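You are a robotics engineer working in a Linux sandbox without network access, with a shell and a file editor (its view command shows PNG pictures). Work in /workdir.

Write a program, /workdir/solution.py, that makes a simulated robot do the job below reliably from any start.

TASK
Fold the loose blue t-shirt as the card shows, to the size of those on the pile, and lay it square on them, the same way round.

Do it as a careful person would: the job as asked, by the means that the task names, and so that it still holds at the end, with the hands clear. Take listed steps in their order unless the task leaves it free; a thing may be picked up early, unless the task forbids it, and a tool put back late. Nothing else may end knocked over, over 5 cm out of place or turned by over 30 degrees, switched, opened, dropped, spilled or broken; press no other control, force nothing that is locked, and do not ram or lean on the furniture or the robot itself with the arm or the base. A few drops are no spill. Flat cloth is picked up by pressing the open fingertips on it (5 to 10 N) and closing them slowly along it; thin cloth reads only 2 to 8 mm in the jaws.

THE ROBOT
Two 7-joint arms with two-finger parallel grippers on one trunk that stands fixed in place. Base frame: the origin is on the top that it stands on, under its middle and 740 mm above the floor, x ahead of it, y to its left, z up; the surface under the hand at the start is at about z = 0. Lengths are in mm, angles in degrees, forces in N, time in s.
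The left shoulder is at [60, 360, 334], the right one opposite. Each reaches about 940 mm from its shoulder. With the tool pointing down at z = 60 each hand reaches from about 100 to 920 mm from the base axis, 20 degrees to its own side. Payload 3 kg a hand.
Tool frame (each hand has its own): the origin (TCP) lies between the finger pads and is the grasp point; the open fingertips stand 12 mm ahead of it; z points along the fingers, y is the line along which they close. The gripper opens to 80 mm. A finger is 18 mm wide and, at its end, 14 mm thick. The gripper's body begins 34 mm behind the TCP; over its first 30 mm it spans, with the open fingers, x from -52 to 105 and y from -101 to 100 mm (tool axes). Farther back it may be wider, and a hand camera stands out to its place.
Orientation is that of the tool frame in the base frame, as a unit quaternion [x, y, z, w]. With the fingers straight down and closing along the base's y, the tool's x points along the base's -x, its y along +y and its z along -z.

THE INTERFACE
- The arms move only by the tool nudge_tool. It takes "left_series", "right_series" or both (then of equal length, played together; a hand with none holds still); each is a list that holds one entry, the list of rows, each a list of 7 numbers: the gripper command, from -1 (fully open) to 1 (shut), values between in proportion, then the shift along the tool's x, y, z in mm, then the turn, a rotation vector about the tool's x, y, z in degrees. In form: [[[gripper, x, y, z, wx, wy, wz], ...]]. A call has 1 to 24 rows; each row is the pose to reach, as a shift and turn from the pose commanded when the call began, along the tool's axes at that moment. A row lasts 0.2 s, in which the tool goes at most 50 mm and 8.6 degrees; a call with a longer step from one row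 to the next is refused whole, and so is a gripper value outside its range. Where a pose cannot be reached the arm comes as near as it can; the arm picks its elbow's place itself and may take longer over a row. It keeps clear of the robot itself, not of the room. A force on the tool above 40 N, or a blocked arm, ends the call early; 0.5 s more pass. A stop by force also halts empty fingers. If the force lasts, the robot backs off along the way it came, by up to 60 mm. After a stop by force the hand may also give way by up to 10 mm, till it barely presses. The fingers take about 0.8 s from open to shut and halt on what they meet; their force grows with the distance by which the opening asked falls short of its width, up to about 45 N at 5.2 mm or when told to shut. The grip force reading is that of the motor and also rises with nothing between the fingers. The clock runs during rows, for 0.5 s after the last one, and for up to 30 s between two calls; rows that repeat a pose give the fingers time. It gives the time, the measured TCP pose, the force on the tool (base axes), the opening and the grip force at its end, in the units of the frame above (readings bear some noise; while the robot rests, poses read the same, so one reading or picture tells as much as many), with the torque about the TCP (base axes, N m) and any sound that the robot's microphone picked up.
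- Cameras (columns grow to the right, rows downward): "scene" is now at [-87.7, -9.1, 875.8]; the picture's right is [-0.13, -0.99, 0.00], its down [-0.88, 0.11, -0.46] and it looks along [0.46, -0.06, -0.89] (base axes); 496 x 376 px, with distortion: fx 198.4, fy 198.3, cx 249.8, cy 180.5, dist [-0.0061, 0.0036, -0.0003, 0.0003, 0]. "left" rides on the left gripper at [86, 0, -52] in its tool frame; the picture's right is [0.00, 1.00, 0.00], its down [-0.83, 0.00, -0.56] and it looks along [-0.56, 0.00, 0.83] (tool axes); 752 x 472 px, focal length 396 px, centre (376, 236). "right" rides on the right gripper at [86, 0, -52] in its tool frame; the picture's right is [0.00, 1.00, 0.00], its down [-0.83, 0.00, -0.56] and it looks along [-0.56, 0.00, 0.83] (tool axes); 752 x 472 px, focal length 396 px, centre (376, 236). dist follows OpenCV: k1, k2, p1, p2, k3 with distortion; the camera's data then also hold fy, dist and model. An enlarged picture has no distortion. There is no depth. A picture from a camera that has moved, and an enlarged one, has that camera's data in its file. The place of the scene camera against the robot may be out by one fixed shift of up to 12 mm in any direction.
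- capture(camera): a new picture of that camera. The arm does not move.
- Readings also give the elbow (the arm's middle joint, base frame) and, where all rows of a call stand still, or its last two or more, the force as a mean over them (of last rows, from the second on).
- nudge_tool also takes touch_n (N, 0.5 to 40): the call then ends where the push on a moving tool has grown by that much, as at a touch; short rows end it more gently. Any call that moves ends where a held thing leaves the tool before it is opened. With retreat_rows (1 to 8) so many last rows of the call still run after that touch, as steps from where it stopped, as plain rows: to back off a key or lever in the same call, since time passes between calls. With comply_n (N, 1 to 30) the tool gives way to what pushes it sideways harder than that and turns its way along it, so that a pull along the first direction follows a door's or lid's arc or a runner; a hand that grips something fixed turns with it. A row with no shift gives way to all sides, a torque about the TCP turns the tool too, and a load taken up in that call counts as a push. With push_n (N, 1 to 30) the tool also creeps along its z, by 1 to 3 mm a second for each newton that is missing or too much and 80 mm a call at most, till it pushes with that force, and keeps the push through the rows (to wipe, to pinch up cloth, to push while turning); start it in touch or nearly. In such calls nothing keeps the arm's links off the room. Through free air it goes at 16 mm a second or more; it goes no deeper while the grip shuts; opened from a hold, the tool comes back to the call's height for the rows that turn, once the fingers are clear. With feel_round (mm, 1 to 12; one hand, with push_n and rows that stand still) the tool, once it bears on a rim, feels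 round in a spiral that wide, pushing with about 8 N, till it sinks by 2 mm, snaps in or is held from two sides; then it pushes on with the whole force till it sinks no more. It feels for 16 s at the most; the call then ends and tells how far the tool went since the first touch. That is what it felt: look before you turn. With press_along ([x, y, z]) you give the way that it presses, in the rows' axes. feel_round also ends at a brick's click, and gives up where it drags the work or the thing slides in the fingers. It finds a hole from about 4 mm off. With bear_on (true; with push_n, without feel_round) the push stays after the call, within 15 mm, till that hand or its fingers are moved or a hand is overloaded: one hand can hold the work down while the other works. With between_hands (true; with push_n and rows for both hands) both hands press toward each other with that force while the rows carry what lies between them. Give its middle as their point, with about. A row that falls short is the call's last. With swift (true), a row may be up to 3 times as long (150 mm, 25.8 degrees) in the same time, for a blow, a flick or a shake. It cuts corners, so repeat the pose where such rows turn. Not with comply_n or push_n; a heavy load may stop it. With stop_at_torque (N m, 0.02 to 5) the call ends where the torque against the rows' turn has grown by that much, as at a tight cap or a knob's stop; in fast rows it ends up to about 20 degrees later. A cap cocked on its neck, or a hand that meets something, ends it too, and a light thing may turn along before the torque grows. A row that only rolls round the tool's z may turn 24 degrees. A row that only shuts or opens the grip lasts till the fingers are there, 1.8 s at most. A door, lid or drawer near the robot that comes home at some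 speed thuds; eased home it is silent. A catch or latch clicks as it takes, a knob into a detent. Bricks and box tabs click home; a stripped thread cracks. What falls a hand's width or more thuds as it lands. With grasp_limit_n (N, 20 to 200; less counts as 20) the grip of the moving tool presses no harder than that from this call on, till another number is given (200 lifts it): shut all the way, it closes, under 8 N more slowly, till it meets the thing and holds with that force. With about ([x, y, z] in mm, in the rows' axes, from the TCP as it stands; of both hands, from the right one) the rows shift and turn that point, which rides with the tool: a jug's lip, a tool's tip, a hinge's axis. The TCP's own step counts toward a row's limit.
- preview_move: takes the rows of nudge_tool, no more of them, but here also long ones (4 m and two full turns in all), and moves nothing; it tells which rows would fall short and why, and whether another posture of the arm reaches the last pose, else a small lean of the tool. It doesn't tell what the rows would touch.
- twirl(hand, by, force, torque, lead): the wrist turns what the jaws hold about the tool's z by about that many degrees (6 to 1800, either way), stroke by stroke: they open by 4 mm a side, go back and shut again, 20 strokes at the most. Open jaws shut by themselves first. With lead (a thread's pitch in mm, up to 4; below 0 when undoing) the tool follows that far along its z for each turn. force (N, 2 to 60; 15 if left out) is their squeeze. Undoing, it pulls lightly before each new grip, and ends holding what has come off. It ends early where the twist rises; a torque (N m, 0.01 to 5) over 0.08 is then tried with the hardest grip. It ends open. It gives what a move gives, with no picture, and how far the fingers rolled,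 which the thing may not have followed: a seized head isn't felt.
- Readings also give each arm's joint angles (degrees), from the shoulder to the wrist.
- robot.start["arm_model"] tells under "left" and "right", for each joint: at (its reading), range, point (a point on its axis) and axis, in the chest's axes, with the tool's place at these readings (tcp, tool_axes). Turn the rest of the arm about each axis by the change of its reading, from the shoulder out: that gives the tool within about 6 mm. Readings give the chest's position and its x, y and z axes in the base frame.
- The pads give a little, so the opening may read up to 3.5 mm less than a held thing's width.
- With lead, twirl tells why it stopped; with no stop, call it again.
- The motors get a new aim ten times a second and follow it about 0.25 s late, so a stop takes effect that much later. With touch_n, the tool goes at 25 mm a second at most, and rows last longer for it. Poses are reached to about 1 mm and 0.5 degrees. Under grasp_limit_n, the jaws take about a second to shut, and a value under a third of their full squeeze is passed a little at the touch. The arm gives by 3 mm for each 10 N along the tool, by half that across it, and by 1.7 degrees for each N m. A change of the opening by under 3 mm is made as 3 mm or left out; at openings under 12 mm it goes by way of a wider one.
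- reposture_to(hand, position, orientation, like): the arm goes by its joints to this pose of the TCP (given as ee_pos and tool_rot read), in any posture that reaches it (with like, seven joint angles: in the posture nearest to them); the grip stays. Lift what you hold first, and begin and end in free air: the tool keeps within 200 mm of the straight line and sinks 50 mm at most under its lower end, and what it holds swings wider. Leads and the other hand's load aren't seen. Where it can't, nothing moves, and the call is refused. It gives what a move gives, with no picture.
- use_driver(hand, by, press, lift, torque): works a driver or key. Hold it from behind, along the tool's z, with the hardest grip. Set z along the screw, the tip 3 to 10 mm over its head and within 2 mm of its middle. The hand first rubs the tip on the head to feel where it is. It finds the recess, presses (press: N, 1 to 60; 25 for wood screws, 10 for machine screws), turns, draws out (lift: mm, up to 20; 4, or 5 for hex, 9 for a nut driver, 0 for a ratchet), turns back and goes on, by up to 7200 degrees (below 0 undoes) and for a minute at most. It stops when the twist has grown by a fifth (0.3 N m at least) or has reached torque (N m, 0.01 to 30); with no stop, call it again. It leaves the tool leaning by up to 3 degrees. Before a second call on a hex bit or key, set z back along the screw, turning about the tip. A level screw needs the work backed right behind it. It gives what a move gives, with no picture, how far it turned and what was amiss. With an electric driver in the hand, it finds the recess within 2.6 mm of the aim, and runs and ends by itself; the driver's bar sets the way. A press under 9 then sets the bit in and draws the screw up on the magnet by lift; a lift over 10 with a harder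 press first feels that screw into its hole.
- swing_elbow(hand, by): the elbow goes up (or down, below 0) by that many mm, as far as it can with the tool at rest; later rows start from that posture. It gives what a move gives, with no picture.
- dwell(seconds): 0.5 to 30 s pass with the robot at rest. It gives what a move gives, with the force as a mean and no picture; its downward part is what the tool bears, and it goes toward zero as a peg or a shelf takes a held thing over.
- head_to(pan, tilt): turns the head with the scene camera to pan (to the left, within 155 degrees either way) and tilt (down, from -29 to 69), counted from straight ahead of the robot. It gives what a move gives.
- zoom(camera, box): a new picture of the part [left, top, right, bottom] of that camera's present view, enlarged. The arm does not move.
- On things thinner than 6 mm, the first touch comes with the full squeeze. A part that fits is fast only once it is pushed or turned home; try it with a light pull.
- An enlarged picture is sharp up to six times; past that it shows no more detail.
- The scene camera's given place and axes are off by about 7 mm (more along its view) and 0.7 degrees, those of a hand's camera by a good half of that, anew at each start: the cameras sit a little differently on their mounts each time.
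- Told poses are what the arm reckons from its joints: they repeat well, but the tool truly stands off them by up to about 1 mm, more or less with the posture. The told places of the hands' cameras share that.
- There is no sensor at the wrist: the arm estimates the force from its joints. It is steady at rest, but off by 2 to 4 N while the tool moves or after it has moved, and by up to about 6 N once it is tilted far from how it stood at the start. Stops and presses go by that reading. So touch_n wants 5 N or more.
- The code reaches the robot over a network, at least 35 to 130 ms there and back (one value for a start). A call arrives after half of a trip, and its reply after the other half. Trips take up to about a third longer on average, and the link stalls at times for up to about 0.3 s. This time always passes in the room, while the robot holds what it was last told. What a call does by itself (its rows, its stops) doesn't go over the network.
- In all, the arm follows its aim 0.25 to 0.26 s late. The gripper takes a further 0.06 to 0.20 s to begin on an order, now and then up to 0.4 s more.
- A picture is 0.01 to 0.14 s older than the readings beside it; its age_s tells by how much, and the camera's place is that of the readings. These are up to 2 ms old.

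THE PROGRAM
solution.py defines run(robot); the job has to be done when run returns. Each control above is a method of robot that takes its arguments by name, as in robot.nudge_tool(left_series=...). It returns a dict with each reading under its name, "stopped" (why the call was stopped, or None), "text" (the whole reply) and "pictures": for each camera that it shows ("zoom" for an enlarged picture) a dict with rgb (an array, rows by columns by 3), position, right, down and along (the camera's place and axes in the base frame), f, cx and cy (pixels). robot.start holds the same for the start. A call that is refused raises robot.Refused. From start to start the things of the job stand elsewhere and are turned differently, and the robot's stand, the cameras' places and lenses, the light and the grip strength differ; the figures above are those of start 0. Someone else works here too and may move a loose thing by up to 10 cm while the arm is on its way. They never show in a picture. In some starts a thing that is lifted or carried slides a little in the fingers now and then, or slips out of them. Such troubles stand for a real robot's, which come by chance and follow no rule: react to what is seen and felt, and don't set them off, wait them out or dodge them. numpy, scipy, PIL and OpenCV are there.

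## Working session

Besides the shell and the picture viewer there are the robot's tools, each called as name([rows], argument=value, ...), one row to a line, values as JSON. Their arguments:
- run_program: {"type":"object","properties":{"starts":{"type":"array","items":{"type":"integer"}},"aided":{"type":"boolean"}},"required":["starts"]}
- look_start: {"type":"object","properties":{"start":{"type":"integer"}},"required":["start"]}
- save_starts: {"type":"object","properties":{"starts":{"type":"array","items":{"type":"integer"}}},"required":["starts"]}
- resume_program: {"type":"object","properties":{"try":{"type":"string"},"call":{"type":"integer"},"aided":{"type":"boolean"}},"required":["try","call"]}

Start 0 reads:
t: 0.0
left_ee_pos: [549.7, -25.3, 295.6]
left_tool_rot: [0.001, 1.0, 0.001, -0.001]
left_wrist_force: [0.0, 0.0, 0.0]
left_ft_torque: [0.0, 0.0, 0.0]
left_grip_width: 79.9
left_gripper_force: 0.0
left_joint angles: [34.6, 14.8, 3.9, 104.6, -1.2, 60.8, 38.9]
left_elbow: [188.9, 264.0, 619.1]
right_ee_pos: [346.4, -499.4, 305.4]
right_tool_rot: [0.0, 1.0, 0.0, 0.0]
right_wrist_force: [0.0, 0.0, 0.0]
right_ft_torque: [0.0, 0.0, 0.0]
right_grip_width: 79.9
right_gripper_force: 0.0
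right_joint angles: [-30.8, -41.2, 4.7, 160.1, 3.5, 61.1, -28.9]
right_elbow: [-61.8, -279.1, 626.0]
chest position: [0.2, 0.0, 334.1]
chest axes: [[1.0, 0.0, 0.0], [0.0, 1.0, 0.0], [0.0, 0.0, 1.0]]
head pan, tilt: [-7.2, 62.6]
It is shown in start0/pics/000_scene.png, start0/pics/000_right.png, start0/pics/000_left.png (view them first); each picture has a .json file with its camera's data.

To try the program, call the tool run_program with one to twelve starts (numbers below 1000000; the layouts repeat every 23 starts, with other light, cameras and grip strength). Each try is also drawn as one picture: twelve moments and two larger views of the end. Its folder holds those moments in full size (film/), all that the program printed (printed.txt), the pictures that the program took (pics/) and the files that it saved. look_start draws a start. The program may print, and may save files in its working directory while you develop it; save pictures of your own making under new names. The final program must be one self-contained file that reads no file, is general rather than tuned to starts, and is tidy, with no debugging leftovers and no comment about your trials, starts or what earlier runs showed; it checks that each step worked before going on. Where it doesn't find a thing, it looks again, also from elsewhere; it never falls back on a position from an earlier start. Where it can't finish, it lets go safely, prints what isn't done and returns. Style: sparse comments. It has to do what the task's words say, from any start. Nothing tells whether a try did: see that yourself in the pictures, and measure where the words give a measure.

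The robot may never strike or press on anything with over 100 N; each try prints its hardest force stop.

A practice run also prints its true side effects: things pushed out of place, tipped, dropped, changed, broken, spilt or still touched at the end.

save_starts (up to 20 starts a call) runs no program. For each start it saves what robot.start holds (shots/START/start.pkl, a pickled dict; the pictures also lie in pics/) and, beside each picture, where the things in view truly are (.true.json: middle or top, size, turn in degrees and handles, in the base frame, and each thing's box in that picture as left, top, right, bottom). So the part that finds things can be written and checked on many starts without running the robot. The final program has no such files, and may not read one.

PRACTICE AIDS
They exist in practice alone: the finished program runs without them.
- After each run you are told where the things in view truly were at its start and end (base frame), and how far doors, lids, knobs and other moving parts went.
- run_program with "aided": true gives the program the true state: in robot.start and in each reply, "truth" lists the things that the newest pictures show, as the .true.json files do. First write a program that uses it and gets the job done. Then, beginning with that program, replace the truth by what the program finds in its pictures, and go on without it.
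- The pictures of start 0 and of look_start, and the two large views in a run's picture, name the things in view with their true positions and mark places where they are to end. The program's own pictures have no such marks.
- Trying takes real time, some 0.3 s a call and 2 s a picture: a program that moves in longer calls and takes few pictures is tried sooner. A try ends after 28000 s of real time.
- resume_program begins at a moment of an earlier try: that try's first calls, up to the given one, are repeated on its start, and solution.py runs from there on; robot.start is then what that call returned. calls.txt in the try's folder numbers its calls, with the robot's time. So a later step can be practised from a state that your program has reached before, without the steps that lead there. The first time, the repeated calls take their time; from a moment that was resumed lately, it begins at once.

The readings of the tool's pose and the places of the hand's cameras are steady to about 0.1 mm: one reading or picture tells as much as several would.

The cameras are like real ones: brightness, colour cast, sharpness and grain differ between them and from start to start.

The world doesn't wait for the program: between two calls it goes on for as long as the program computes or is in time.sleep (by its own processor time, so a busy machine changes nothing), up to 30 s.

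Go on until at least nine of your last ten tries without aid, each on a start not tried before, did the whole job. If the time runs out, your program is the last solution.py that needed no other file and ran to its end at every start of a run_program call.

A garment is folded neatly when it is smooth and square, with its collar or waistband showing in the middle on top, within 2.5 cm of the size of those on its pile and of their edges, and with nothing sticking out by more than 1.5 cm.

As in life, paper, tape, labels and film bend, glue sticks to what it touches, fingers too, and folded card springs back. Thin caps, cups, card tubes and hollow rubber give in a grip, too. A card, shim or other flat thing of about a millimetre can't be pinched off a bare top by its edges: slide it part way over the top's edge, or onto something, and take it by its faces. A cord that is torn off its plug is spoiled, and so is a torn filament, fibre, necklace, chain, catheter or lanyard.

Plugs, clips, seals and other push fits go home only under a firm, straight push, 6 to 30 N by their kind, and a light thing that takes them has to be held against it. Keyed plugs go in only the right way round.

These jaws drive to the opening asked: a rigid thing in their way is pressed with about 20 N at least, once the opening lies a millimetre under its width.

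```bash
cd /workdir; ls -laR . | head -50; for f in start0/pics/*.json; do echo $f; cat $f; echo; done; nproc; free -g; python3 --version
```

```text
.:
total 16
drwxr-xr-x  4 agent agent 4096 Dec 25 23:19 .
drwxr-xr-x 22 root  root  4096 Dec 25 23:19 ..
drwxr-xr-x  2 agent agent 4096 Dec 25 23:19 pics
drwxr-xr-x  3 agent agent 4096 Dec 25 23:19 start0

./pics:
total 8
drwxr-xr-x 2 agent agent 4096 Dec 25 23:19 .
drwxr-xr-x 4 agent agent 4096 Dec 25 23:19 ..

./start0:
total 12
drwxr-xr-x 3 agent agent 4096 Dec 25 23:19 .
drwxr-xr-x 4 agent agent 4096 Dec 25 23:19 ..
drwxr-xr-x 2 agent agent 4096 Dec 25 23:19 pics

./start0/pics:
total 1000
drwxr-xr-x 2 agent agent   4096 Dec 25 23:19 .
drwxr-xr-x 3 agent agent   4096 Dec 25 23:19 ..
-rw-r--r-- 1 agent agent    192 Jan  1  1970 000_left.json
-rw-r--r-- 1 agent agent 281065 Jan  1  1970 000_left.png
-rw-r--r-- 1 agent agent    189 Jan  1  1970 000_right.json
-rw-r--r-- 1 agent agent 443648 Jan  1  1970 000_right.png
-rw-r--r-- 1 agent agent    274 Jan  1  1970 000_scene.json
-rw-r--r-- 1 agent agent 271775 Jan  1  1970 000_scene.png
start0/pics/000_left.json
{"position": [463.4, -26.2, 347.9], "right": [0.0001, 1.0, 0.0002], "down": [0.8282, -0.0002, 0.5604], "along": [0.5604, 0.0001, -0.8282], "f": 396.1, "cx": 376.0, "cy": 236.0, "age_s": 0.024}
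start0/pics/000_right.json
{"position": [260.2, -500.0, 358.0], "right": [-0.0018, 1.0, -0.0013], "down": [0.8272, 0.0023, 0.562], "along": [0.562, 0.0, -0.8272], "f": 396.1, "cx": 376.0, "cy": 236.0, "age_s": 0.042}
start0/pics/000_scene.json
{"position": [-87.7, -9.1, 875.8], "right": [-0.1254, -0.9921, 0.0], "down": [-0.8805, 0.1113, -0.4609], "along": [0.4572, -0.0578, -0.8875], "f": 198.4, "cx": 249.8, "cy": 180.5, "fy": 198.3, "dist": [-0.0061, 0.0036, -0.0003, 0.0003, 0], "model": "radial", "age_s": 0.027}
2
               total        used        free      shared  buff/cache   available
Mem:               3           0           3           0           0           3
Swap:              0           0           0
Python 3.13.15
```

View /workdir/start0/pics/000_scene.png

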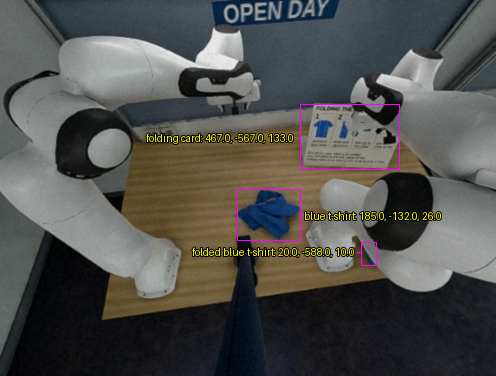

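View /workdir/start0/pics/000_left.png

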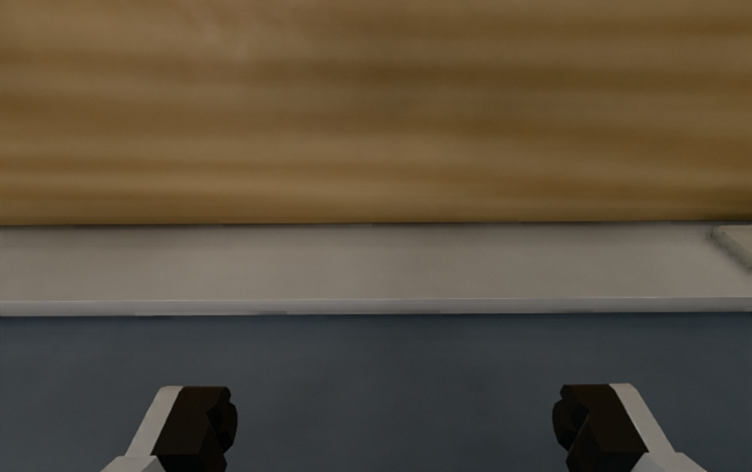

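View /workdir/start0/pics/000_right.png

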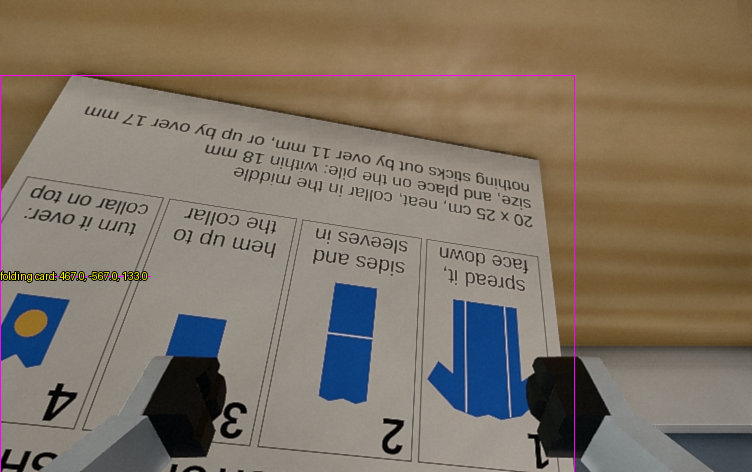

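save_starts(starts=[0,1,2,3,4,5,6,7,8,9,10,11,12,13,14,15,16,17,18,19])

```text
shots/0: start.pkl, pics/000_scene.true.json, pics/000_right.true.json, pics/000_left.true.json
shots/1: start.pkl, pics/000_scene.true.json, pics/000_right.true.json, pics/000_left.true.json
shots/2: start.pkl, pics/000_scene.true.json, pics/000_right.true.json, pics/000_left.true.json
shots/3: start.pkl, pics/000_scene.true.json, pics/000_right.true.json, pics/000_left.true.json
shots/4: start.pkl, pics/000_scene.true.json, pics/000_right.true.json, pics/000_left.true.json
shots/5: start.pkl, pics/000_scene.true.json, pics/000_right.true.json, pics/000_left.true.json
shots/6: start.pkl, pics/000_scene.true.json, pics/000_right.true.json, pics/000_left.true.json
shots/7: start.pkl, pics/000_scene.true.json, pics/000_right.true.json, pics/000_left.true.json
shots/8: start.pkl, pics/000_scene.true.json, pics/000_right.true.json, pics/000_left.true.json
shots/9: start.pkl, pics/000_scene.true.json, pics/000_right.true.json, pics/000_left.true.json
shots/10: start.pkl, pics/000_scene.true.json, pics/000_right.true.json, pics/000_left.true.json
shots/11: start.pkl, pics/000_scene.true.json, pics/000_right.true.json, pics/000_left.true.json
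shots/12: start.pkl, pics/000_scene.true.json, pics/000_right.true.json, pics/000_left.true.json
shots/13: start.pkl, pics/000_scene.true.json, pics/000_right.true.json, pics/000_left.true.json
shots/14: start.pkl, pics/000_scene.true.json, pics/000_right.true.json, pics/000_left.true.json
shots/15: start.pkl, pics/000_scene.true.json, pics/000_right.true.json, pics/000_left.true.json
shots/16: start.pkl, pics/000_scene.true.json, pics/000_right.true.json, pics/000_left.true.json
shots/17: start.pkl, pics/000_scene.true.json, pics/000_right.true.json, pics/000_left.true.json
shots/18: start.pkl, pics/000_scene.true.json, pics/000_right.true.json, pics/000_left.true.json
shots/19: start.pkl, pics/000_scene.true.json, pics/000_right.true.json, pics/000_left.true.json
```

save_starts(starts=[20,21,22,23,24])

```text
shots/20: start.pkl, pics/000_scene.true.json, pics/000_right.true.json, pics/000_left.true.json
shots/21: start.pkl, pics/000_scene.true.json, pics/000_right.true.json, pics/000_left.true.json
shots/22: start.pkl, pics/000_scene.true.json, pics/000_right.true.json, pics/000_left.true.json
shots/23: start.pkl, pics/000_scene.true.json, pics/000_right.true.json, pics/000_left.true.json
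shots/24: start.pkl, pics/000_scene.true.json, pics/000_right.true.json, pics/000_left.true.json
```

```bash
cd /workdir; ls -R shots/0; cat shots/0/pics/*.true.json; python3 -c "
import pickle
s=pickle.load(open('shots/0/start.pkl','rb'))
for k,v in s.items():
    if k=='pictures':
        for c,p in v.items(): print(c,{a:(b if a!='rgb' else b.shape) for a,b in p.items()})
    else: print(k,':',v)
"; pip list 2>/dev/null
```

```text
shots/0:
pics
start.pkl

shots/0/pics:
000_left.json
000_left.png
000_left.true.json
000_right.json
000_right.png
000_right.true.json
000_scene.json
000_scene.png
000_scene.true.json
{"time_s": 0.0, "things": [{"name": "blue t-shirt", "centre": [185.0, -132.0, 26.0], "corners": [[173.0, -265.0, 30.0], [303.0, -113.0, 3.0], [192.0, 18.0, 8.0], [57.0, -147.0, 5.0]], "top_z": 80.0, "own_corners": [[127.0, -147.0, 6.0], [159.0, -104.0, 2.0], [190.0, -166.0, 1.0], [203.0, 13.0, 7.0]], "lies_open": 0.21, "neck": [229.0, -99.0, 2.0]}, {"name": "folding card", "centre": [467.0, -567.0, 133.0], "size": [420.0, 193.0, 265.0], "yaw": -100.0, "tilt": 0, "foot_top_z": [0.0, 265.0]}, {"name": "folded blue t-shirt", "centre": [20.0, -588.0, 10.0], "size": [215.0, 244.0, 21.0], "yaw": -93.0, "tilt": 0, "foot_top_z": [-2.0, 22.0]}]}{"time_s": 0.0, "things": [{"name": "blue t-shirt", "centre": [185.0, -132.0, 26.0], "corners": [[173.0, -265.0, 30.0], [303.0, -113.0, 3.0], [192.0, 18.0, 8.0], [57.0, -147.0, 5.0]], "top_z": 80.0, "own_corners": [[127.0, -147.0, 6.0], [159.0, -104.0, 2.0], [190.0, -166.0, 1.0], [203.0, 13.0, 7.0]], "lies_open": 0.21, "neck": [229.0, -99.0, 2.0]}, {"name": "folding card", "centre": [467.0, -567.0, 133.0], "size": [420.0, 193.0, 265.0], "yaw": -100.0, "tilt": 0, "foot_top_z": [0.0, 265.0], "box": [0, 75, 574, 472]}, {"name": "folded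 blue t-shirt", "centre": [20.0, -588.0, 10.0], "size": [215.0, 244.0, 21.0], "yaw": -93.0, "tilt": 0, "foot_top_z": [-2.0, 22.0]}]}{"time_s": 0.0, "things": [{"name": "blue t-shirt", "centre": [185.0, -132.0, 26.0], "corners": [[173.0, -265.0, 30.0], [303.0, -113.0, 3.0], [192.0, 18.0, 8.0], [57.0, -147.0, 5.0]], "top_z": 80.0, "own_corners": [[127.0, -147.0, 6.0], [159.0, -104.0, 2.0], [190.0, -166.0, 1.0], [203.0, 13.0, 7.0]], "lies_open": 0.21, "neck": [229.0, -99.0, 2.0], "box": [237, 189, 300, 240]}, {"name": "folding card", "centre": [467.0, -567.0, 133.0], "size": [420.0, 193.0, 265.0], "yaw": -100.0, "tilt": 0, "foot_top_z": [0.0, 265.0], "box": [300, 104, 399, 169]}, {"name": "folded blue t-shirt", "centre": [20.0, -588.0, 10.0], "size": [215.0, 244.0, 21.0], "yaw": -93.0, "tilt": 0, "foot_top_z": [-2.0, 22.0], "box": [361, 242, 376, 265]}]}stopped : None
text : t: 0.0
left_ee_pos: [549.7, -25.3, 295.6]
left_tool_rot: [0.001, 1.0, 0.001, -0.001]
left_wrist_force: [0.0, 0.0, 0.0]
left_ft_torque: [0.0, 0.0, 0.0]
left_grip_width: 79.9
left_gripper_force: 0.0
left_joint angles: [34.6, 14.8, 3.9, 104.6, -1.2, 60.8, 38.9]
left_elbow: [188.9, 264.0, 619.1]
right_ee_pos: [346.4, -499.4, 305.4]
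right_tool_rot: [0.0, 1.0, 0.0, 0.0]
right_wrist_force: [0.0, 0.0, 0.0]
right_ft_torque: [0.0, 0.0, 0.0]
right_grip_width: 79.9
right_gripper_force: 0.0
right_joint angles: [-30.8, -41.2, 4.7, 160.1, 3.5, 61.1, -28.9]
right_elbow: [-61.8, -279.1, 626.0]
chest position: [0.2, 0.0, 334.1]
chest axes: [[1.0, 0.0, 0.0], [0.0, 1.0, 0.0], [0.0, 0.0, 1.0]]
head pan, tilt: [-7.2, 62.6]
t : 0.0
left_ee_pos : [549.7, -25.3, 295.6]
left_tool_rot : [0.001, 1.0, 0.001, -0.001]
left_wrist_force : [0.0, 0.0, 0.0]
left_ft_torque : [0.0, 0.0, 0.0]
left_grip_width : 79.9
left_gripper_force : 0.0
left_joint angles : [34.6, 14.8, 3.9, 104.6, -1.2, 60.8, 38.9]
left_elbow : [188.9, 264.0, 619.1]
right_ee_pos : [346.4, -499.4, 305.4]
right_tool_rot : [0.0, 1.0, 0.0, 0.0]
right_wrist_force : [0.0, 0.0, 0.0]
right_ft_torque : [0.0, 0.0, 0.0]
right_grip_width : 79.9
right_gripper_force : 0.0
right_joint angles : [-30.8, -41.2, 4.7, 160.1, 3.5, 61.1, -28.9]
right_elbow : [-61.8, -279.1, 626.0]
chest position : [0.2, 0.0, 334.1]
chest axes : [[1.0, 0.0, 0.0], [0.0, 1.0, 0.0], [0.0, 0.0, 1.0]]
head pan, tilt : [-7.2, 62.6]
scene {'position': array([-87.7,  -9.1, 875.8]), 'right': array([-0.1254, -0.9921,  0.    ]), 'down': array([-0.8805,  0.1113, -0.4609]), 'along': array([ 0.4572, -0.0578, -0.8875]), 'f': 198.4, 'cx': 249.8, 'cy': 180.5, 'fy': 198.3, 'dist': array([-0.0061,  0.0036, -0.0003,  0.0003,  0.    ]), 'model': 'radial', 'age_s': 0.027, 'rgb': (376, 496, 3)}
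right {'position': array([ 260.2, -500. ,  358. ]), 'right': array([-0.0018,  1.    , -0.0013]), 'down': array([0.8272, 0.0023, 0.562 ]), 'along': array([ 0.562 ,  0.    , -0.8272]), 'f': 396.1, 'cx': 376.0, 'cy': 236.0, 'age_s': 0.042, 'rgb': (472, 752, 3)}
left {'position': array([463.4, -26.2, 347.9]), 'right': array([1.e-04, 1.e+00, 2.e-04]), 'down': array([ 8.282e-01, -2.000e-04,  5.604e-01]), 'along': array([ 5.604e-01,  1.000e-04, -8.282e-01]), 'f': 396.1, 'cx': 376.0, 'cy': 236.0, 'age_s': 0.024, 'rgb': (472, 752, 3)}
arm_model : {'left': {'at': [34.64, 14.76, 3.9, 104.57, -1.16, 60.8, 38.88], 'range': [[-164.0, 164.0], [-99.0, 99.0], [-164.0, 164.0], [6.0, 174.0], [-164.0, 164.0], [-33.0, 179.0], [-209.0, 119.0]], 'point': [[60.0, 360.0, 0.0], [60.0, 360.0, 0.0], [126.2, 314.2, 305.6], [188.5, 264.4, 284.6], [481.4, 29.7, 168.7], [481.4, 29.7, 168.7], [549.7, -25.5, 61.6]], 'axis': [[0.0, 0.0, -1.0], [0.5683, 0.8228, 0.0], [-0.2096, 0.1448, -0.967], [0.6211, 0.7835, -0.0173], [-0.6782, 0.5484, 0.4892], [0.629, 0.7774, 0.0004], [0.001, -0.0012, 1.0]], 'slides': [False, False, False, False, False, False, False], 'tcp': [549.6, -25.4, -38.4], 'tool_axes': [[-1.0, 0.0016, 0.001], [0.0016, 1.0, 0.0012], [-0.001, 0.0012, -1.0]]}, 'right': {'at': [-30.75, -41.22, 4.7, 160.05, 3.55, 61.1, -28.94], 'range': [[-164.0, 164.0], [-99.0, 99.0], [-164.0, 164.0], [6.0, 174.0], [-164.0, 164.0], [-33.0, 179.0], [-209.0, 119.0]], 'point': [[60.0, -360.0, 0.0], [60.0, -360.0, 0.0], [-119.0, -253.5, 237.7], [-62.4, -279.3, 291.9], [269.2, -456.7, 178.5], [269.2, -456.7, 178.5], [346.3, -499.3, 71.6]], 'axis': [[0.0, 0.0, 1.0], [0.5114, 0.8594, 0.0], [-0.5663, 0.337, 0.7521], [0.4566, 0.888, -0.054], [0.7664, -0.4235, -0.483], [0.4837, 0.8752, 0.0002], [0.0004, -0.0001, -1.0]], 'slides':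 [False, False, False, False, False, False, False], 'tcp': [346.3, -499.3, -28.4], 'tool_axes': [[-1.0, -0.0002, -0.0004], [-0.0002, 1.0, -0.0001], [0.0004, -0.0001, -1.0]]}}
```

```bash
cd /workdir; mkdir -p tmp; cat > tmp/mont.py <<'E'
import pickle, numpy as np, cv2, json
for g,rng in enumerate([range(0,12),range(12,24)]):
    ims=[]
    for i in rng:
        s=pickle.load(open(f'shots/{i}/start.pkl','rb'))
        im=np.array(s['pictures']['scene']['rgb'])[:,:,::-1].copy()
        im=cv2.resize(im,(496,376))
        cv2.putText(im,str(i),(5,25),0,0.9,(0,255,255),2)
        ims.append(im)
    cv2.imwrite(f'tmp/m{g}.png',np.vstack([np.hstack(ims[r*4:r*4+4]) for r in range(3)]))
for i in range(25):
    s=pickle.load(open(f'shots/{i}/start.pkl','rb'))
    print(i,s['left_ee_pos'],s['right_ee_pos'],s['pictures']['scene']['position'],s['pictures']['scene']['f'],s['pictures']['scene']['rgb'].shape)
    seen={}
    for c in ['scene','left','right']:
        t=json.load(open(f'shots/{i}/pics/000_{c}.true.json'))
        for o in (t if isinstance(t,list) else t.get('things',[])):
            seen[o['name']]={k:v for k,v in o.items() if k not in('name','box')}
    for k,v in seen.items(): print('    ',k,v)
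E
python3 tmp/mont.py
```

```text
0 [549.7, -25.3, 295.6] [346.4, -499.4, 305.4] [-87.7  -9.1 875.8] 198.4 (376, 496, 3)
     blue t-shirt {'centre': [185.0, -132.0, 26.0], 'corners': [[173.0, -265.0, 30.0], [303.0, -113.0, 3.0], [192.0, 18.0, 8.0], [57.0, -147.0, 5.0]], 'top_z': 80.0, 'own_corners': [[127.0, -147.0, 6.0], [159.0, -104.0, 2.0], [190.0, -166.0, 1.0], [203.0, 13.0, 7.0]], 'lies_open': 0.21, 'neck': [229.0, -99.0, 2.0]}
     folding card {'centre': [467.0, -567.0, 133.0], 'size': [420.0, 193.0, 265.0], 'yaw': -100.0, 'tilt': 0, 'foot_top_z': [0.0, 265.0]}
     folded blue t-shirt {'centre': [20.0, -588.0, 10.0], 'size': [215.0, 244.0, 21.0], 'yaw': -93.0, 'tilt': 0, 'foot_top_z': [-2.0, 22.0]}
1 [572.2, -20.8, 348.5] [405.1, -473.1, 307.0] [-93.9 -25.8 874.1] 209.8 (376, 496, 3)
     blue t-shirt {'centre': [180.0, -105.0, 26.0], 'corners': [[151.0, -235.0, 30.0], [300.0, -103.0, 3.0], [208.0, 42.0, 8.0], [52.0, -103.0, 5.0]], 'top_z': 80.0, 'own_corners': [[121.0, -112.0, 6.0], [159.0, -74.0, 2.0], [181.0, -140.0, 1.0], [219.0, 36.0, 7.0]], 'lies_open': 0.2, 'neck': [229.0, -79.0, 2.0]}
     folding card {'centre': [557.0, -654.0, 133.0], 'size': [420.0, 193.0, 265.0], 'yaw': -104.0, 'tilt': 0, 'foot_top_z': [0.0, 265.0]}
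     folded blue t-shirt {'centre': [181.0, -579.0, 52.0], 'size': [215.0, 244.0, 21.0], 'yaw': -71.0, 'tilt': 0, 'foot_top_z': [41.0, 62.0]}
2 [484.4, -20.6, 350.1] [439.1, -508.7, 331.0] [-85.8 -16.8 878.6] 212.2 (376, 496, 3)
     blue t-shirt {'centre': [162.0, -129.0, 26.0], 'corners': [[222.0, -249.0, 30.0], [253.0, -51.0, 3.0], [89.0, 2.0, 8.0], [61.0, -210.0, 5.0]], 'top_z': 80.0, 'own_corners': [[120.0, -173.0, 6.0], [126.0, -119.0, 2.0], [184.0, -156.0, 1.0], [101.0, 4.0, 7.0]], 'lies_open': 0.2, 'neck': [183.0, -78.0, 2.0]}
     folding card {'centre': [561.0, -699.0, 133.0], 'size': [420.0, 193.0, 265.0], 'yaw': -85.0, 'tilt': 0, 'foot_top_z': [0.0, 265.0]}
     folded blue t-shirt {'centre': [200.0, -597.0, 10.0], 'size': [215.0, 244.0, 21.0], 'yaw': -116.0, 'tilt': 0, 'foot_top_z': [-2.0, 22.0]}
3 [509.5, -99.5, 351.7] [345.3, -534.0, 294.1] [-98.7  -8.2 867.5] 255.8 (376, 496, 3)
     blue t-shirt {'centre': [170.0, -114.0, 26.0], 'corners': [[191.0, -247.0, 30.0], [281.0, -69.0, 3.0], [143.0, 33.0, 8.0], [50.0, -160.0, 5.0]], 'top_z': 80.0, 'own_corners': [[118.0, -143.0, 6.0], [140.0, -94.0, 2.0], [184.0, -147.0, 1.0], [155.0, 31.0, 7.0]], 'lies_open': 0.2, 'neck': [207.0, -72.0, 2.0]}
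     folding card {'centre': [517.0, -724.0, 133.0], 'size': [420.0, 193.0, 265.0], 'yaw': -96.0, 'tilt': 0, 'foot_top_z': [0.0, 265.0]}
4 [484.8, -14.3, 342.2] [448.6, -499.6, 314.4] [-94.7 -15.7 871.1] 259.0 (376, 496, 3)
     blue t-shirt {'centre': [244.0, -152.0, 26.0], 'corners': [[268.0, -284.0, 30.0], [353.0, -103.0, 3.0], [211.0, -6.0, 8.0], [125.0, -202.0, 5.0]], 'top_z': 80.0, 'own_corners': [[192.0, -182.0, 6.0], [212.0, -132.0, 2.0], [258.0, -184.0, 1.0], [223.0, -8.0, 7.0]], 'lies_open': 0.21, 'neck': [278.0, -109.0, 2.0]}
     folding card {'centre': [510.0, -578.0, 133.0], 'size': [420.0, 193.0, 265.0], 'yaw': -101.0, 'tilt': 0, 'foot_top_z': [0.0, 265.0]}
     folded blue t-shirt {'centre': [178.0, -621.0, 52.0], 'size': [215.0, 244.0, 21.0], 'yaw': -86.0, 'tilt': 0, 'foot_top_z': [41.0, 62.0]}
5 [549.0, -109.4, 266.0] [341.8, -399.8, 299.5] [-92.  -19.6 873.9] 210.0 (376, 496, 3)
     blue t-shirt {'centre': [238.0, -140.0, 26.0], 'corners': [[239.0, -274.0, 30.0], [355.0, -111.0, 3.0], [232.0, 9.0, 8.0], [113.0, -168.0, 5.0]], 'top_z': 80.0, 'own_corners': [[182.0, -161.0, 6.0], [211.0, -115.0, 2.0], [247.0, -174.0, 1.0], [243.0, 6.0, 7.0]], 'lies_open': 0.2, 'neck': [280.0, -104.0, 2.0]}
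     folded blue t-shirt {'centre': [175.0, -566.0, 31.0], 'size': [215.0, 244.0, 21.0], 'yaw': -71.0, 'tilt': 0, 'foot_top_z': [19.0, 43.0]}
     folding card {'centre': [504.0, -673.0, 133.0], 'size': [420.0, 193.0, 265.0], 'yaw': -81.0, 'tilt': 0, 'foot_top_z': [0.0, 265.0]}
6 [551.6, -96.4, 266.9] [373.5, -558.1, 293.8] [-115.   -44.5  868.5] 197.5 (376, 496, 3)
     blue t-shirt {'centre': [225.0, -174.0, 26.0], 'corners': [[203.0, -306.0, 30.0], [345.0, -165.0, 3.0], [244.0, -25.0, 8.0], [96.0, -179.0, 5.0]], 'top_z': 80.0, 'own_corners': [[166.0, -184.0, 6.0], [202.0, -144.0, 2.0], [227.0, -209.0, 1.0], [255.0, -31.0, 7.0]], 'lies_open': 0.2, 'neck': [272.0, -145.0, 2.0]}
     folding card {'centre': [481.0, -546.0, 133.0], 'size': [420.0, 193.0, 265.0], 'yaw': -95.0, 'tilt': 0, 'foot_top_z': [0.0, 265.0]}
     folded blue t-shirt {'centre': [195.0, -572.0, 31.0], 'size': [215.0, 244.0, 21.0], 'yaw': -96.0, 'tilt': 0, 'foot_top_z': [19.0, 43.0]}
7 [556.5, -2.0, 355.4] [403.5, -346.2, 287.4] [-9.88e+01  6.00e-01  8.67e+02] 207.3 (376, 496, 3)
     blue t-shirt {'centre': [217.0, -97.0, 26.0], 'corners': [[167.0, -221.0, 30.0], [336.0, -114.0, 3.0], [267.0, 44.0, 8.0], [90.0, -75.0, 5.0]], 'top_z': 80.0, 'own_corners': [[157.0, -95.0, 6.0], [201.0, -64.0, 2.0], [212.0, -132.0, 1.0], [277.0, 36.0, 7.0]], 'lies_open': 0.2, 'neck': [269.0, -79.0, 2.0]}
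     folding card {'centre': [458.0, -596.0, 133.0], 'size': [420.0, 193.0, 265.0], 'yaw': -72.0, 'tilt': 0, 'foot_top_z': [0.0, 265.0]}
     folded blue t-shirt {'centre': [113.0, -565.0, 31.0], 'size': [215.0, 244.0, 21.0], 'yaw': -75.0, 'tilt': 0, 'foot_top_z': [19.0, 43.0]}
8 [534.3, 7.3, 310.7] [409.0, -518.0, 314.2] [-103.7  -24.8  867.3] 250.3 (376, 496, 3)
     blue t-shirt {'centre': [191.0, -125.0, 26.0], 'corners': [[162.0, -256.0, 30.0], [311.0, -122.0, 3.0], [219.0, 22.0, 8.0], [63.0, -124.0, 5.0]], 'top_z': 80.0, 'own_corners': [[132.0, -132.0, 6.0], [170.0, -94.0, 2.0], [192.0, -160.0, 1.0], [229.0, 16.0, 7.0]], 'lies_open': 0.2, 'neck': [240.0, -99.0, 2.0]}
     folding card {'centre': [576.0, -477.0, 133.0], 'size': [420.0, 193.0, 265.0], 'yaw': -101.0, 'tilt': 0, 'foot_top_z': [0.0, 265.0]}
     folded blue t-shirt {'centre': [156.0, -581.0, 52.0], 'size': [215.0, 244.0, 21.0], 'yaw': -111.0, 'tilt': 0, 'foot_top_z': [41.0, 62.0]}
9 [576.9, -89.9, 335.0] [404.7, -456.7, 298.0] [-105.7  -26.5  866.5] 221.7 (376, 496, 3)
     blue t-shirt {'centre': [191.0, -107.0, 26.0], 'corners': [[206.0, -240.0, 30.0], [304.0, -65.0, 3.0], [169.0, 41.0, 8.0], [69.0, -147.0, 5.0]], 'top_z': 80.0, 'own_corners': [[138.0, -133.0, 6.0], [161.0, -85.0, 2.0], [203.0, -139.0, 1.0], [181.0, 39.0, 7.0]], 'lies_open': 0.21, 'neck': [229.0, -66.0, 2.0]}
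     folding card {'centre': [499.0, -550.0, 133.0], 'size': [420.0, 193.0, 265.0], 'yaw': -104.0, 'tilt': 0, 'foot_top_z': [0.0, 265.0]}
10 [522.3, -25.4, 345.0] [373.5, -543.7, 322.9] [-91.1 -19.9 874.7] 257.5 (376, 496, 3)
     blue t-shirt {'centre': [167.0, -121.0, 26.0], 'corners': [[180.0, -254.0, 30.0], [280.0, -81.0, 3.0], [147.0, 27.0, 8.0], [44.0, -160.0, 5.0]], 'top_z': 80.0, 'own_corners': [[113.0, -146.0, 6.0], [137.0, -98.0, 2.0], [178.0, -154.0, 1.0], [159.0, 25.0, 7.0]], 'lies_open': 0.2, 'neck': [205.0, -81.0, 2.0]}
     folded blue t-shirt {'centre': [267.0, -530.0, 10.0], 'size': [215.0, 244.0, 21.0], 'yaw': -77.0, 'tilt': 0, 'foot_top_z': [-2.0, 22.0]}
     folding card {'centre': [598.0, -687.0, 133.0], 'size': [420.0, 193.0, 265.0], 'yaw': -92.0, 'tilt': 0, 'foot_top_z': [0.0, 265.0]}
11 [636.5, -1.2, 275.8] [336.6, -425.6, 357.8] [-88.1 -23.8 878.2] 203.4 (376, 496, 3)
     blue t-shirt {'centre': [181.0, -12.0, 26.0], 'corners': [[218.0, -140.0, 30.0], [286.0, 48.0, 3.0], [135.0, 131.0, 8.0], [67.0, -72.0, 5.0]], 'top_z': 80.0, 'own_corners': [[133.0, -46.0, 6.0], [148.0, 5.0, 2.0], [198.0, -42.0, 1.0], [148.0, 130.0, 7.0]], 'lies_open': 0.2, 'neck': [212.0, 34.0, 2.0]}
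     folding card {'centre': [478.0, -441.0, 133.0], 'size': [420.0, 193.0, 265.0], 'yaw': -94.0, 'tilt': 0, 'foot_top_z': [0.0, 265.0]}
     folded blue t-shirt {'centre': [121.0, -580.0, 52.0], 'size': [215.0, 244.0, 21.0], 'yaw': -103.0, 'tilt': 0, 'foot_top_z': [41.0, 62.0]}
12 [558.0, -45.8, 287.2] [381.8, -480.2, 282.3] [-95.2 -14.2 870.5] 237.0 (376, 496, 3)
     blue t-shirt {'centre': [196.0, -117.0, 26.0], 'corners': [[162.0, -246.0, 30.0], [316.0, -119.0, 3.0], [229.0, 29.0, 8.0], [67.0, -111.0, 5.0]], 'top_z': 80.0, 'own_corners': [[137.0, -122.0, 6.0], [176.0, -86.0, 2.0], [195.0, -152.0, 1.0], [239.0, 23.0, 7.0]], 'lies_open': 0.2, 'neck': [246.0, -93.0, 2.0]}
     folding card {'centre': [428.0, -698.0, 133.0], 'size': [420.0, 193.0, 265.0], 'yaw': -110.0, 'tilt': 0, 'foot_top_z': [0.0, 265.0]}
     folded blue t-shirt {'centre': [60.0, -658.0, 31.0], 'size': [215.0, 244.0, 21.0], 'yaw': -108.0, 'tilt': 0, 'foot_top_z': [19.0, 43.0]}
13 [601.2, -111.5, 271.2] [423.4, -505.6, 367.2] [-100.8    9.1  866.2] 207.9 (376, 496, 3)
     blue t-shirt {'centre': [163.0, -51.0, 26.0], 'corners': [[214.0, -174.0, 30.0], [260.0, 20.0, 3.0], [101.0, 85.0, 8.0], [57.0, -124.0, 5.0]], 'top_z': 80.0, 'own_corners': [[119.0, -91.0, 6.0], [128.0, -38.0, 2.0], [184.0, -79.0, 1.0], [113.0, 86.0, 7.0]], 'lies_open': 0.2, 'neck': [188.0, -1.0, 2.0]}
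     folding card {'centre': [488.0, -672.0, 133.0], 'size': [420.0, 193.0, 265.0], 'yaw': -98.0, 'tilt': 0, 'foot_top_z': [0.0, 265.0]}
14 [601.6, 53.5, 274.7] [418.0, -458.2, 294.4] [-100.7    4.7  865.9] 240.6 (376, 496, 3)
     blue t-shirt {'centre': [190.0, -53.0, 26.0], 'corners': [[160.0, -183.0, 30.0], [310.0, -52.0, 3.0], [219.0, 94.0, 8.0], [62.0, -50.0, 5.0]], 'top_z': 80.0, 'own_corners': [[131.0, -60.0, 6.0], [169.0, -22.0, 2.0], [190.0, -88.0, 1.0], [230.0, 88.0, 7.0]], 'lies_open': 0.21, 'neck': [239.0, -27.0, 2.0]}
     folding card {'centre': [530.0, -482.0, 133.0], 'size': [420.0, 193.0, 265.0], 'yaw': -78.0, 'tilt': 0, 'foot_top_z': [0.0, 265.0]}
     folded blue t-shirt {'centre': [185.0, -584.0, 52.0], 'size': [215.0, 244.0, 21.0], 'yaw': -77.0, 'tilt': 0, 'foot_top_z': [41.0, 62.0]}
15 [549.6, -104.5, 330.3] [395.0, -459.7, 262.9] [-90.5 -17.8 874.7] 245.4 (376, 496, 3)
     blue t-shirt {'centre': [178.0, -96.0, 26.0], 'corners': [[168.0, -230.0, 30.0], [296.0, -77.0, 3.0], [183.0, 53.0, 8.0], [50.0, -114.0, 5.0]], 'top_z': 80.0, 'own_corners': [[120.0, -112.0, 6.0], [152.0, -69.0, 2.0], [183.0, -131.0, 1.0], [195.0, 49.0, 7.0]], 'lies_open': 0.2, 'neck': [222.0, -64.0, 2.0]}
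     folding card {'centre': [440.0, -700.0, 133.0], 'size': [420.0, 193.0, 265.0], 'yaw': -107.0, 'tilt': 0, 'foot_top_z': [0.0, 265.0]}
     folded blue t-shirt {'centre': [110.0, -610.0, 10.0], 'size': [215.0, 244.0, 21.0], 'yaw': -83.0, 'tilt': 0, 'foot_top_z': [-2.0, 22.0]}
16 [524.6, 23.8, 313.7] [459.3, -490.2, 298.0] [-105.2  -31.4  868.3] 256.3 (376, 496, 3)
     blue t-shirt {'centre': [197.0, -96.0, 26.0], 'corners': [[221.0, -228.0, 30.0], [306.0, -47.0, 3.0], [164.0, 50.0, 8.0], [78.0, -146.0, 5.0]], 'top_z': 80.0, 'own_corners': [[145.0, -126.0, 6.0], [165.0, -76.0, 2.0], [211.0, -128.0, 1.0], [176.0, 48.0, 7.0]], 'lies_open': 0.2, 'neck': [231.0, -53.0, 2.0]}
     folding card {'centre': [513.0, -591.0, 133.0], 'size': [420.0, 193.0, 265.0], 'yaw': -95.0, 'tilt': 0, 'foot_top_z': [0.0, 265.0]}
     folded blue t-shirt {'centre': [124.0, -584.0, 31.0], 'size': [215.0, 244.0, 21.0], 'yaw': -87.0, 'tilt': 0, 'foot_top_z': [19.0, 43.0]}
17 [514.8, -84.8, 300.0] [395.7, -539.3, 345.8] [-105.2  -30.9  868.2] 206.7 (376, 496, 3)
     blue t-shirt {'centre': [189.0, -130.0, 26.0], 'corners': [[238.0, -255.0, 30.0], [287.0, -61.0, 3.0], [129.0, 7.0, 8.0], [82.0, -201.0, 5.0]], 'top_z': 80.0, 'own_corners': [[144.0, -169.0, 6.0], [154.0, -117.0, 2.0], [209.0, -159.0, 1.0], [141.0, 8.0, 7.0]], 'lies_open': 0.2, 'neck': [215.0, -81.0, 2.0]}
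     folding card {'centre': [566.0, -611.0, 133.0], 'size': [420.0, 193.0, 265.0], 'yaw': -79.0, 'tilt': 0, 'foot_top_z': [0.0, 265.0]}
     folded blue t-shirt {'centre': [145.0, -617.0, 52.0], 'size': [215.0, 244.0, 21.0], 'yaw': -97.0, 'tilt': 0, 'foot_top_z': [41.0, 62.0]}
18 [551.5, -95.8, 310.8] [330.1, -513.4, 269.1] [-92.4 -18.7 873.5] 256.2 (376, 496, 3)
     blue t-shirt {'centre': [189.0, -113.0, 26.0], 'corners': [[213.0, -245.0, 30.0], [298.0, -64.0, 3.0], [156.0, 33.0, 8.0], [70.0, -162.0, 5.0]], 'top_z': 80.0, 'own_corners': [[137.0, -143.0, 6.0], [157.0, -93.0, 2.0], [203.0, -145.0, 1.0], [169.0, 31.0, 7.0]], 'lies_open': 0.2, 'neck': [224.0, -70.0, 2.0]}
     folding card {'centre': [524.0, -536.0, 133.0], 'size': [420.0, 193.0, 265.0], 'yaw': -99.0, 'tilt': 0, 'foot_top_z': [0.0, 265.0]}
     folded blue t-shirt {'centre': [69.0, -578.0, 10.0], 'size': [215.0, 244.0, 21.0], 'yaw': -87.0, 'tilt': 0, 'foot_top_z': [-2.0, 22.0]}
19 [569.3, -112.9, 337.3] [321.4, -455.8, 345.5] [-99.6 -26.9 870.4] 215.8 (376, 496, 3)
     blue t-shirt {'centre': [181.0, -107.0, 26.0], 'corners': [[142.0, -235.0, 30.0], [301.0, -114.0, 3.0], [219.0, 38.0, 8.0], [52.0, -96.0, 5.0]], 'top_z': 80.0, 'own_corners': [[121.0, -110.0, 6.0], [162.0, -75.0, 2.0], [178.0, -142.0, 1.0], [229.0, 31.0, 7.0]], 'lies_open': 0.2, 'neck': [231.0, -85.0, 2.0]}
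     folding card {'centre': [572.0, -538.0, 133.0], 'size': [420.0, 193.0, 265.0], 'yaw': -95.0, 'tilt': 0, 'foot_top_z': [0.0, 265.0]}
     folded blue t-shirt {'centre': [166.0, -704.0, 31.0], 'size': [215.0, 244.0, 21.0], 'yaw': -70.0, 'tilt': 0, 'foot_top_z': [19.0, 43.0]}
20 [607.2, -15.1, 349.0] [373.9, -476.6, 301.7] [-97.2 -25.8 871.8] 204.6 (376, 496, 3)
     blue t-shirt {'centre': [128.0, -94.0, 26.0], 'corners': [[110.0, -226.0, 30.0], [248.0, -81.0, 3.0], [143.0, 55.0, 8.0], [0.0, -103.0, 5.0]], 'top_z': 80.0, 'own_corners': [[70.0, -106.0, 6.0], [104.0, -65.0, 2.0], [132.0, -128.0, 1.0], [154.0, 50.0, 7.0]], 'lies_open': 0.2, 'neck': [175.0, -63.0, 2.0]}
     folding card {'centre': [499.0, -607.0, 133.0], 'size': [420.0, 193.0, 265.0], 'yaw': -106.0, 'tilt': 0, 'foot_top_z': [0.0, 265.0]}
     folded blue t-shirt {'centre': [167.0, -591.0, 52.0], 'size': [215.0, 244.0, 21.0], 'yaw': -93.0, 'tilt': 0, 'foot_top_z': [41.0, 62.0]}
21 [554.9, -33.9, 281.9] [426.5, -481.0, 367.0] [-87.9 -26.7 879.2] 223.0 (376, 496, 3)
     blue t-shirt {'centre': [200.0, -131.0, 26.0], 'corners': [[233.0, -261.0, 30.0], [306.0, -75.0, 3.0], [158.0, 13.0, 8.0], [84.0, -187.0, 5.0]], 'top_z': 80.0, 'own_corners': [[151.0, -164.0, 6.0], [167.0, -113.0, 2.0], [216.0, -162.0, 1.0], [171.0, 12.0, 7.0]], 'lies_open': 0.2, 'neck': [232.0, -86.0, 2.0]}
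     folding card {'centre': [569.0, -498.0, 133.0], 'size': [420.0, 193.0, 265.0], 'yaw': -81.0, 'tilt': 0, 'foot_top_z': [0.0, 265.0]}
     folded blue t-shirt {'centre': [159.0, -588.0, 52.0], 'size': [215.0, 244.0, 21.0], 'yaw': -108.0, 'tilt': 0, 'foot_top_z': [41.0, 62.0]}
22 [516.5, -13.0, 307.5] [429.3, -544.1, 311.2] [-91.9 -35.7 879.2] 199.2 (376, 496, 3)
     blue t-shirt {'centre': [166.0, -121.0, 26.0], 'corners': [[119.0, -246.0, 30.0], [285.0, -135.0, 3.0], [213.0, 21.0, 8.0], [39.0, -102.0, 5.0]], 'top_z': 80.0, 'own_corners': [[106.0, -120.0, 6.0], [149.0, -88.0, 2.0], [162.0, -156.0, 1.0], [223.0, 13.0, 7.0]], 'lies_open': 0.2, 'neck': [218.0, -102.0, 2.0]}
     folded blue t-shirt {'centre': [264.0, -652.0, 10.0], 'size': [215.0, 244.0, 21.0], 'yaw': -82.0, 'tilt': 0, 'foot_top_z': [-2.0, 22.0]}
     folding card {'centre': [612.0, -715.0, 133.0], 'size': [420.0, 193.0, 265.0], 'yaw': -91.0, 'tilt': 0, 'foot_top_z': [0.0, 265.0]}
23 [598.0, -109.0, 269.6] [358.8, -388.3, 348.1] [-100.6  -10.8  866.6] 203.6 (376, 496, 3)
     blue t-shirt {'centre': [185.0, -132.0, 26.0], 'corners': [[173.0, -265.0, 30.0], [303.0, -113.0, 3.0], [192.0, 18.0, 8.0], [57.0, -147.0, 5.0]], 'top_z': 80.0, 'own_corners': [[127.0, -147.0, 6.0], [159.0, -104.0, 2.0], [190.0, -166.0, 1.0], [203.0, 13.0, 7.0]], 'lies_open': 0.21, 'neck': [229.0, -99.0, 2.0]}
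     folding card {'centre': [467.0, -567.0, 133.0], 'size': [420.0, 193.0, 265.0], 'yaw': -100.0, 'tilt': 0, 'foot_top_z': [0.0, 265.0]}
24 [557.8, 50.9, 316.7] [352.7, -433.8, 314.4] [-100.9  -12.5  866.6] 200.4 (376, 496, 3)
     blue t-shirt {'centre': [180.0, -105.0, 26.0], 'corners': [[151.0, -235.0, 30.0], [300.0, -103.0, 3.0], [208.0, 42.0, 8.0], [52.0, -103.0, 5.0]], 'top_z': 80.0, 'own_corners': [[121.0, -112.0, 6.0], [159.0, -74.0, 2.0], [181.0, -140.0, 1.0], [219.0, 36.0, 7.0]], 'lies_open': 0.2, 'neck': [229.0, -79.0, 2.0]}
     folded blue t-shirt {'centre': [192.0, -576.0, 31.0], 'size': [215.0, 244.0, 21.0], 'yaw': -70.0, 'tilt': 0, 'foot_top_z': [19.0, 43.0]}
     folding card {'centre': [557.0, -654.0, 133.0], 'size': [420.0, 193.0, 265.0], 'yaw': -104.0, 'tilt': 0, 'foot_top_z': [0.0, 265.0]}
```

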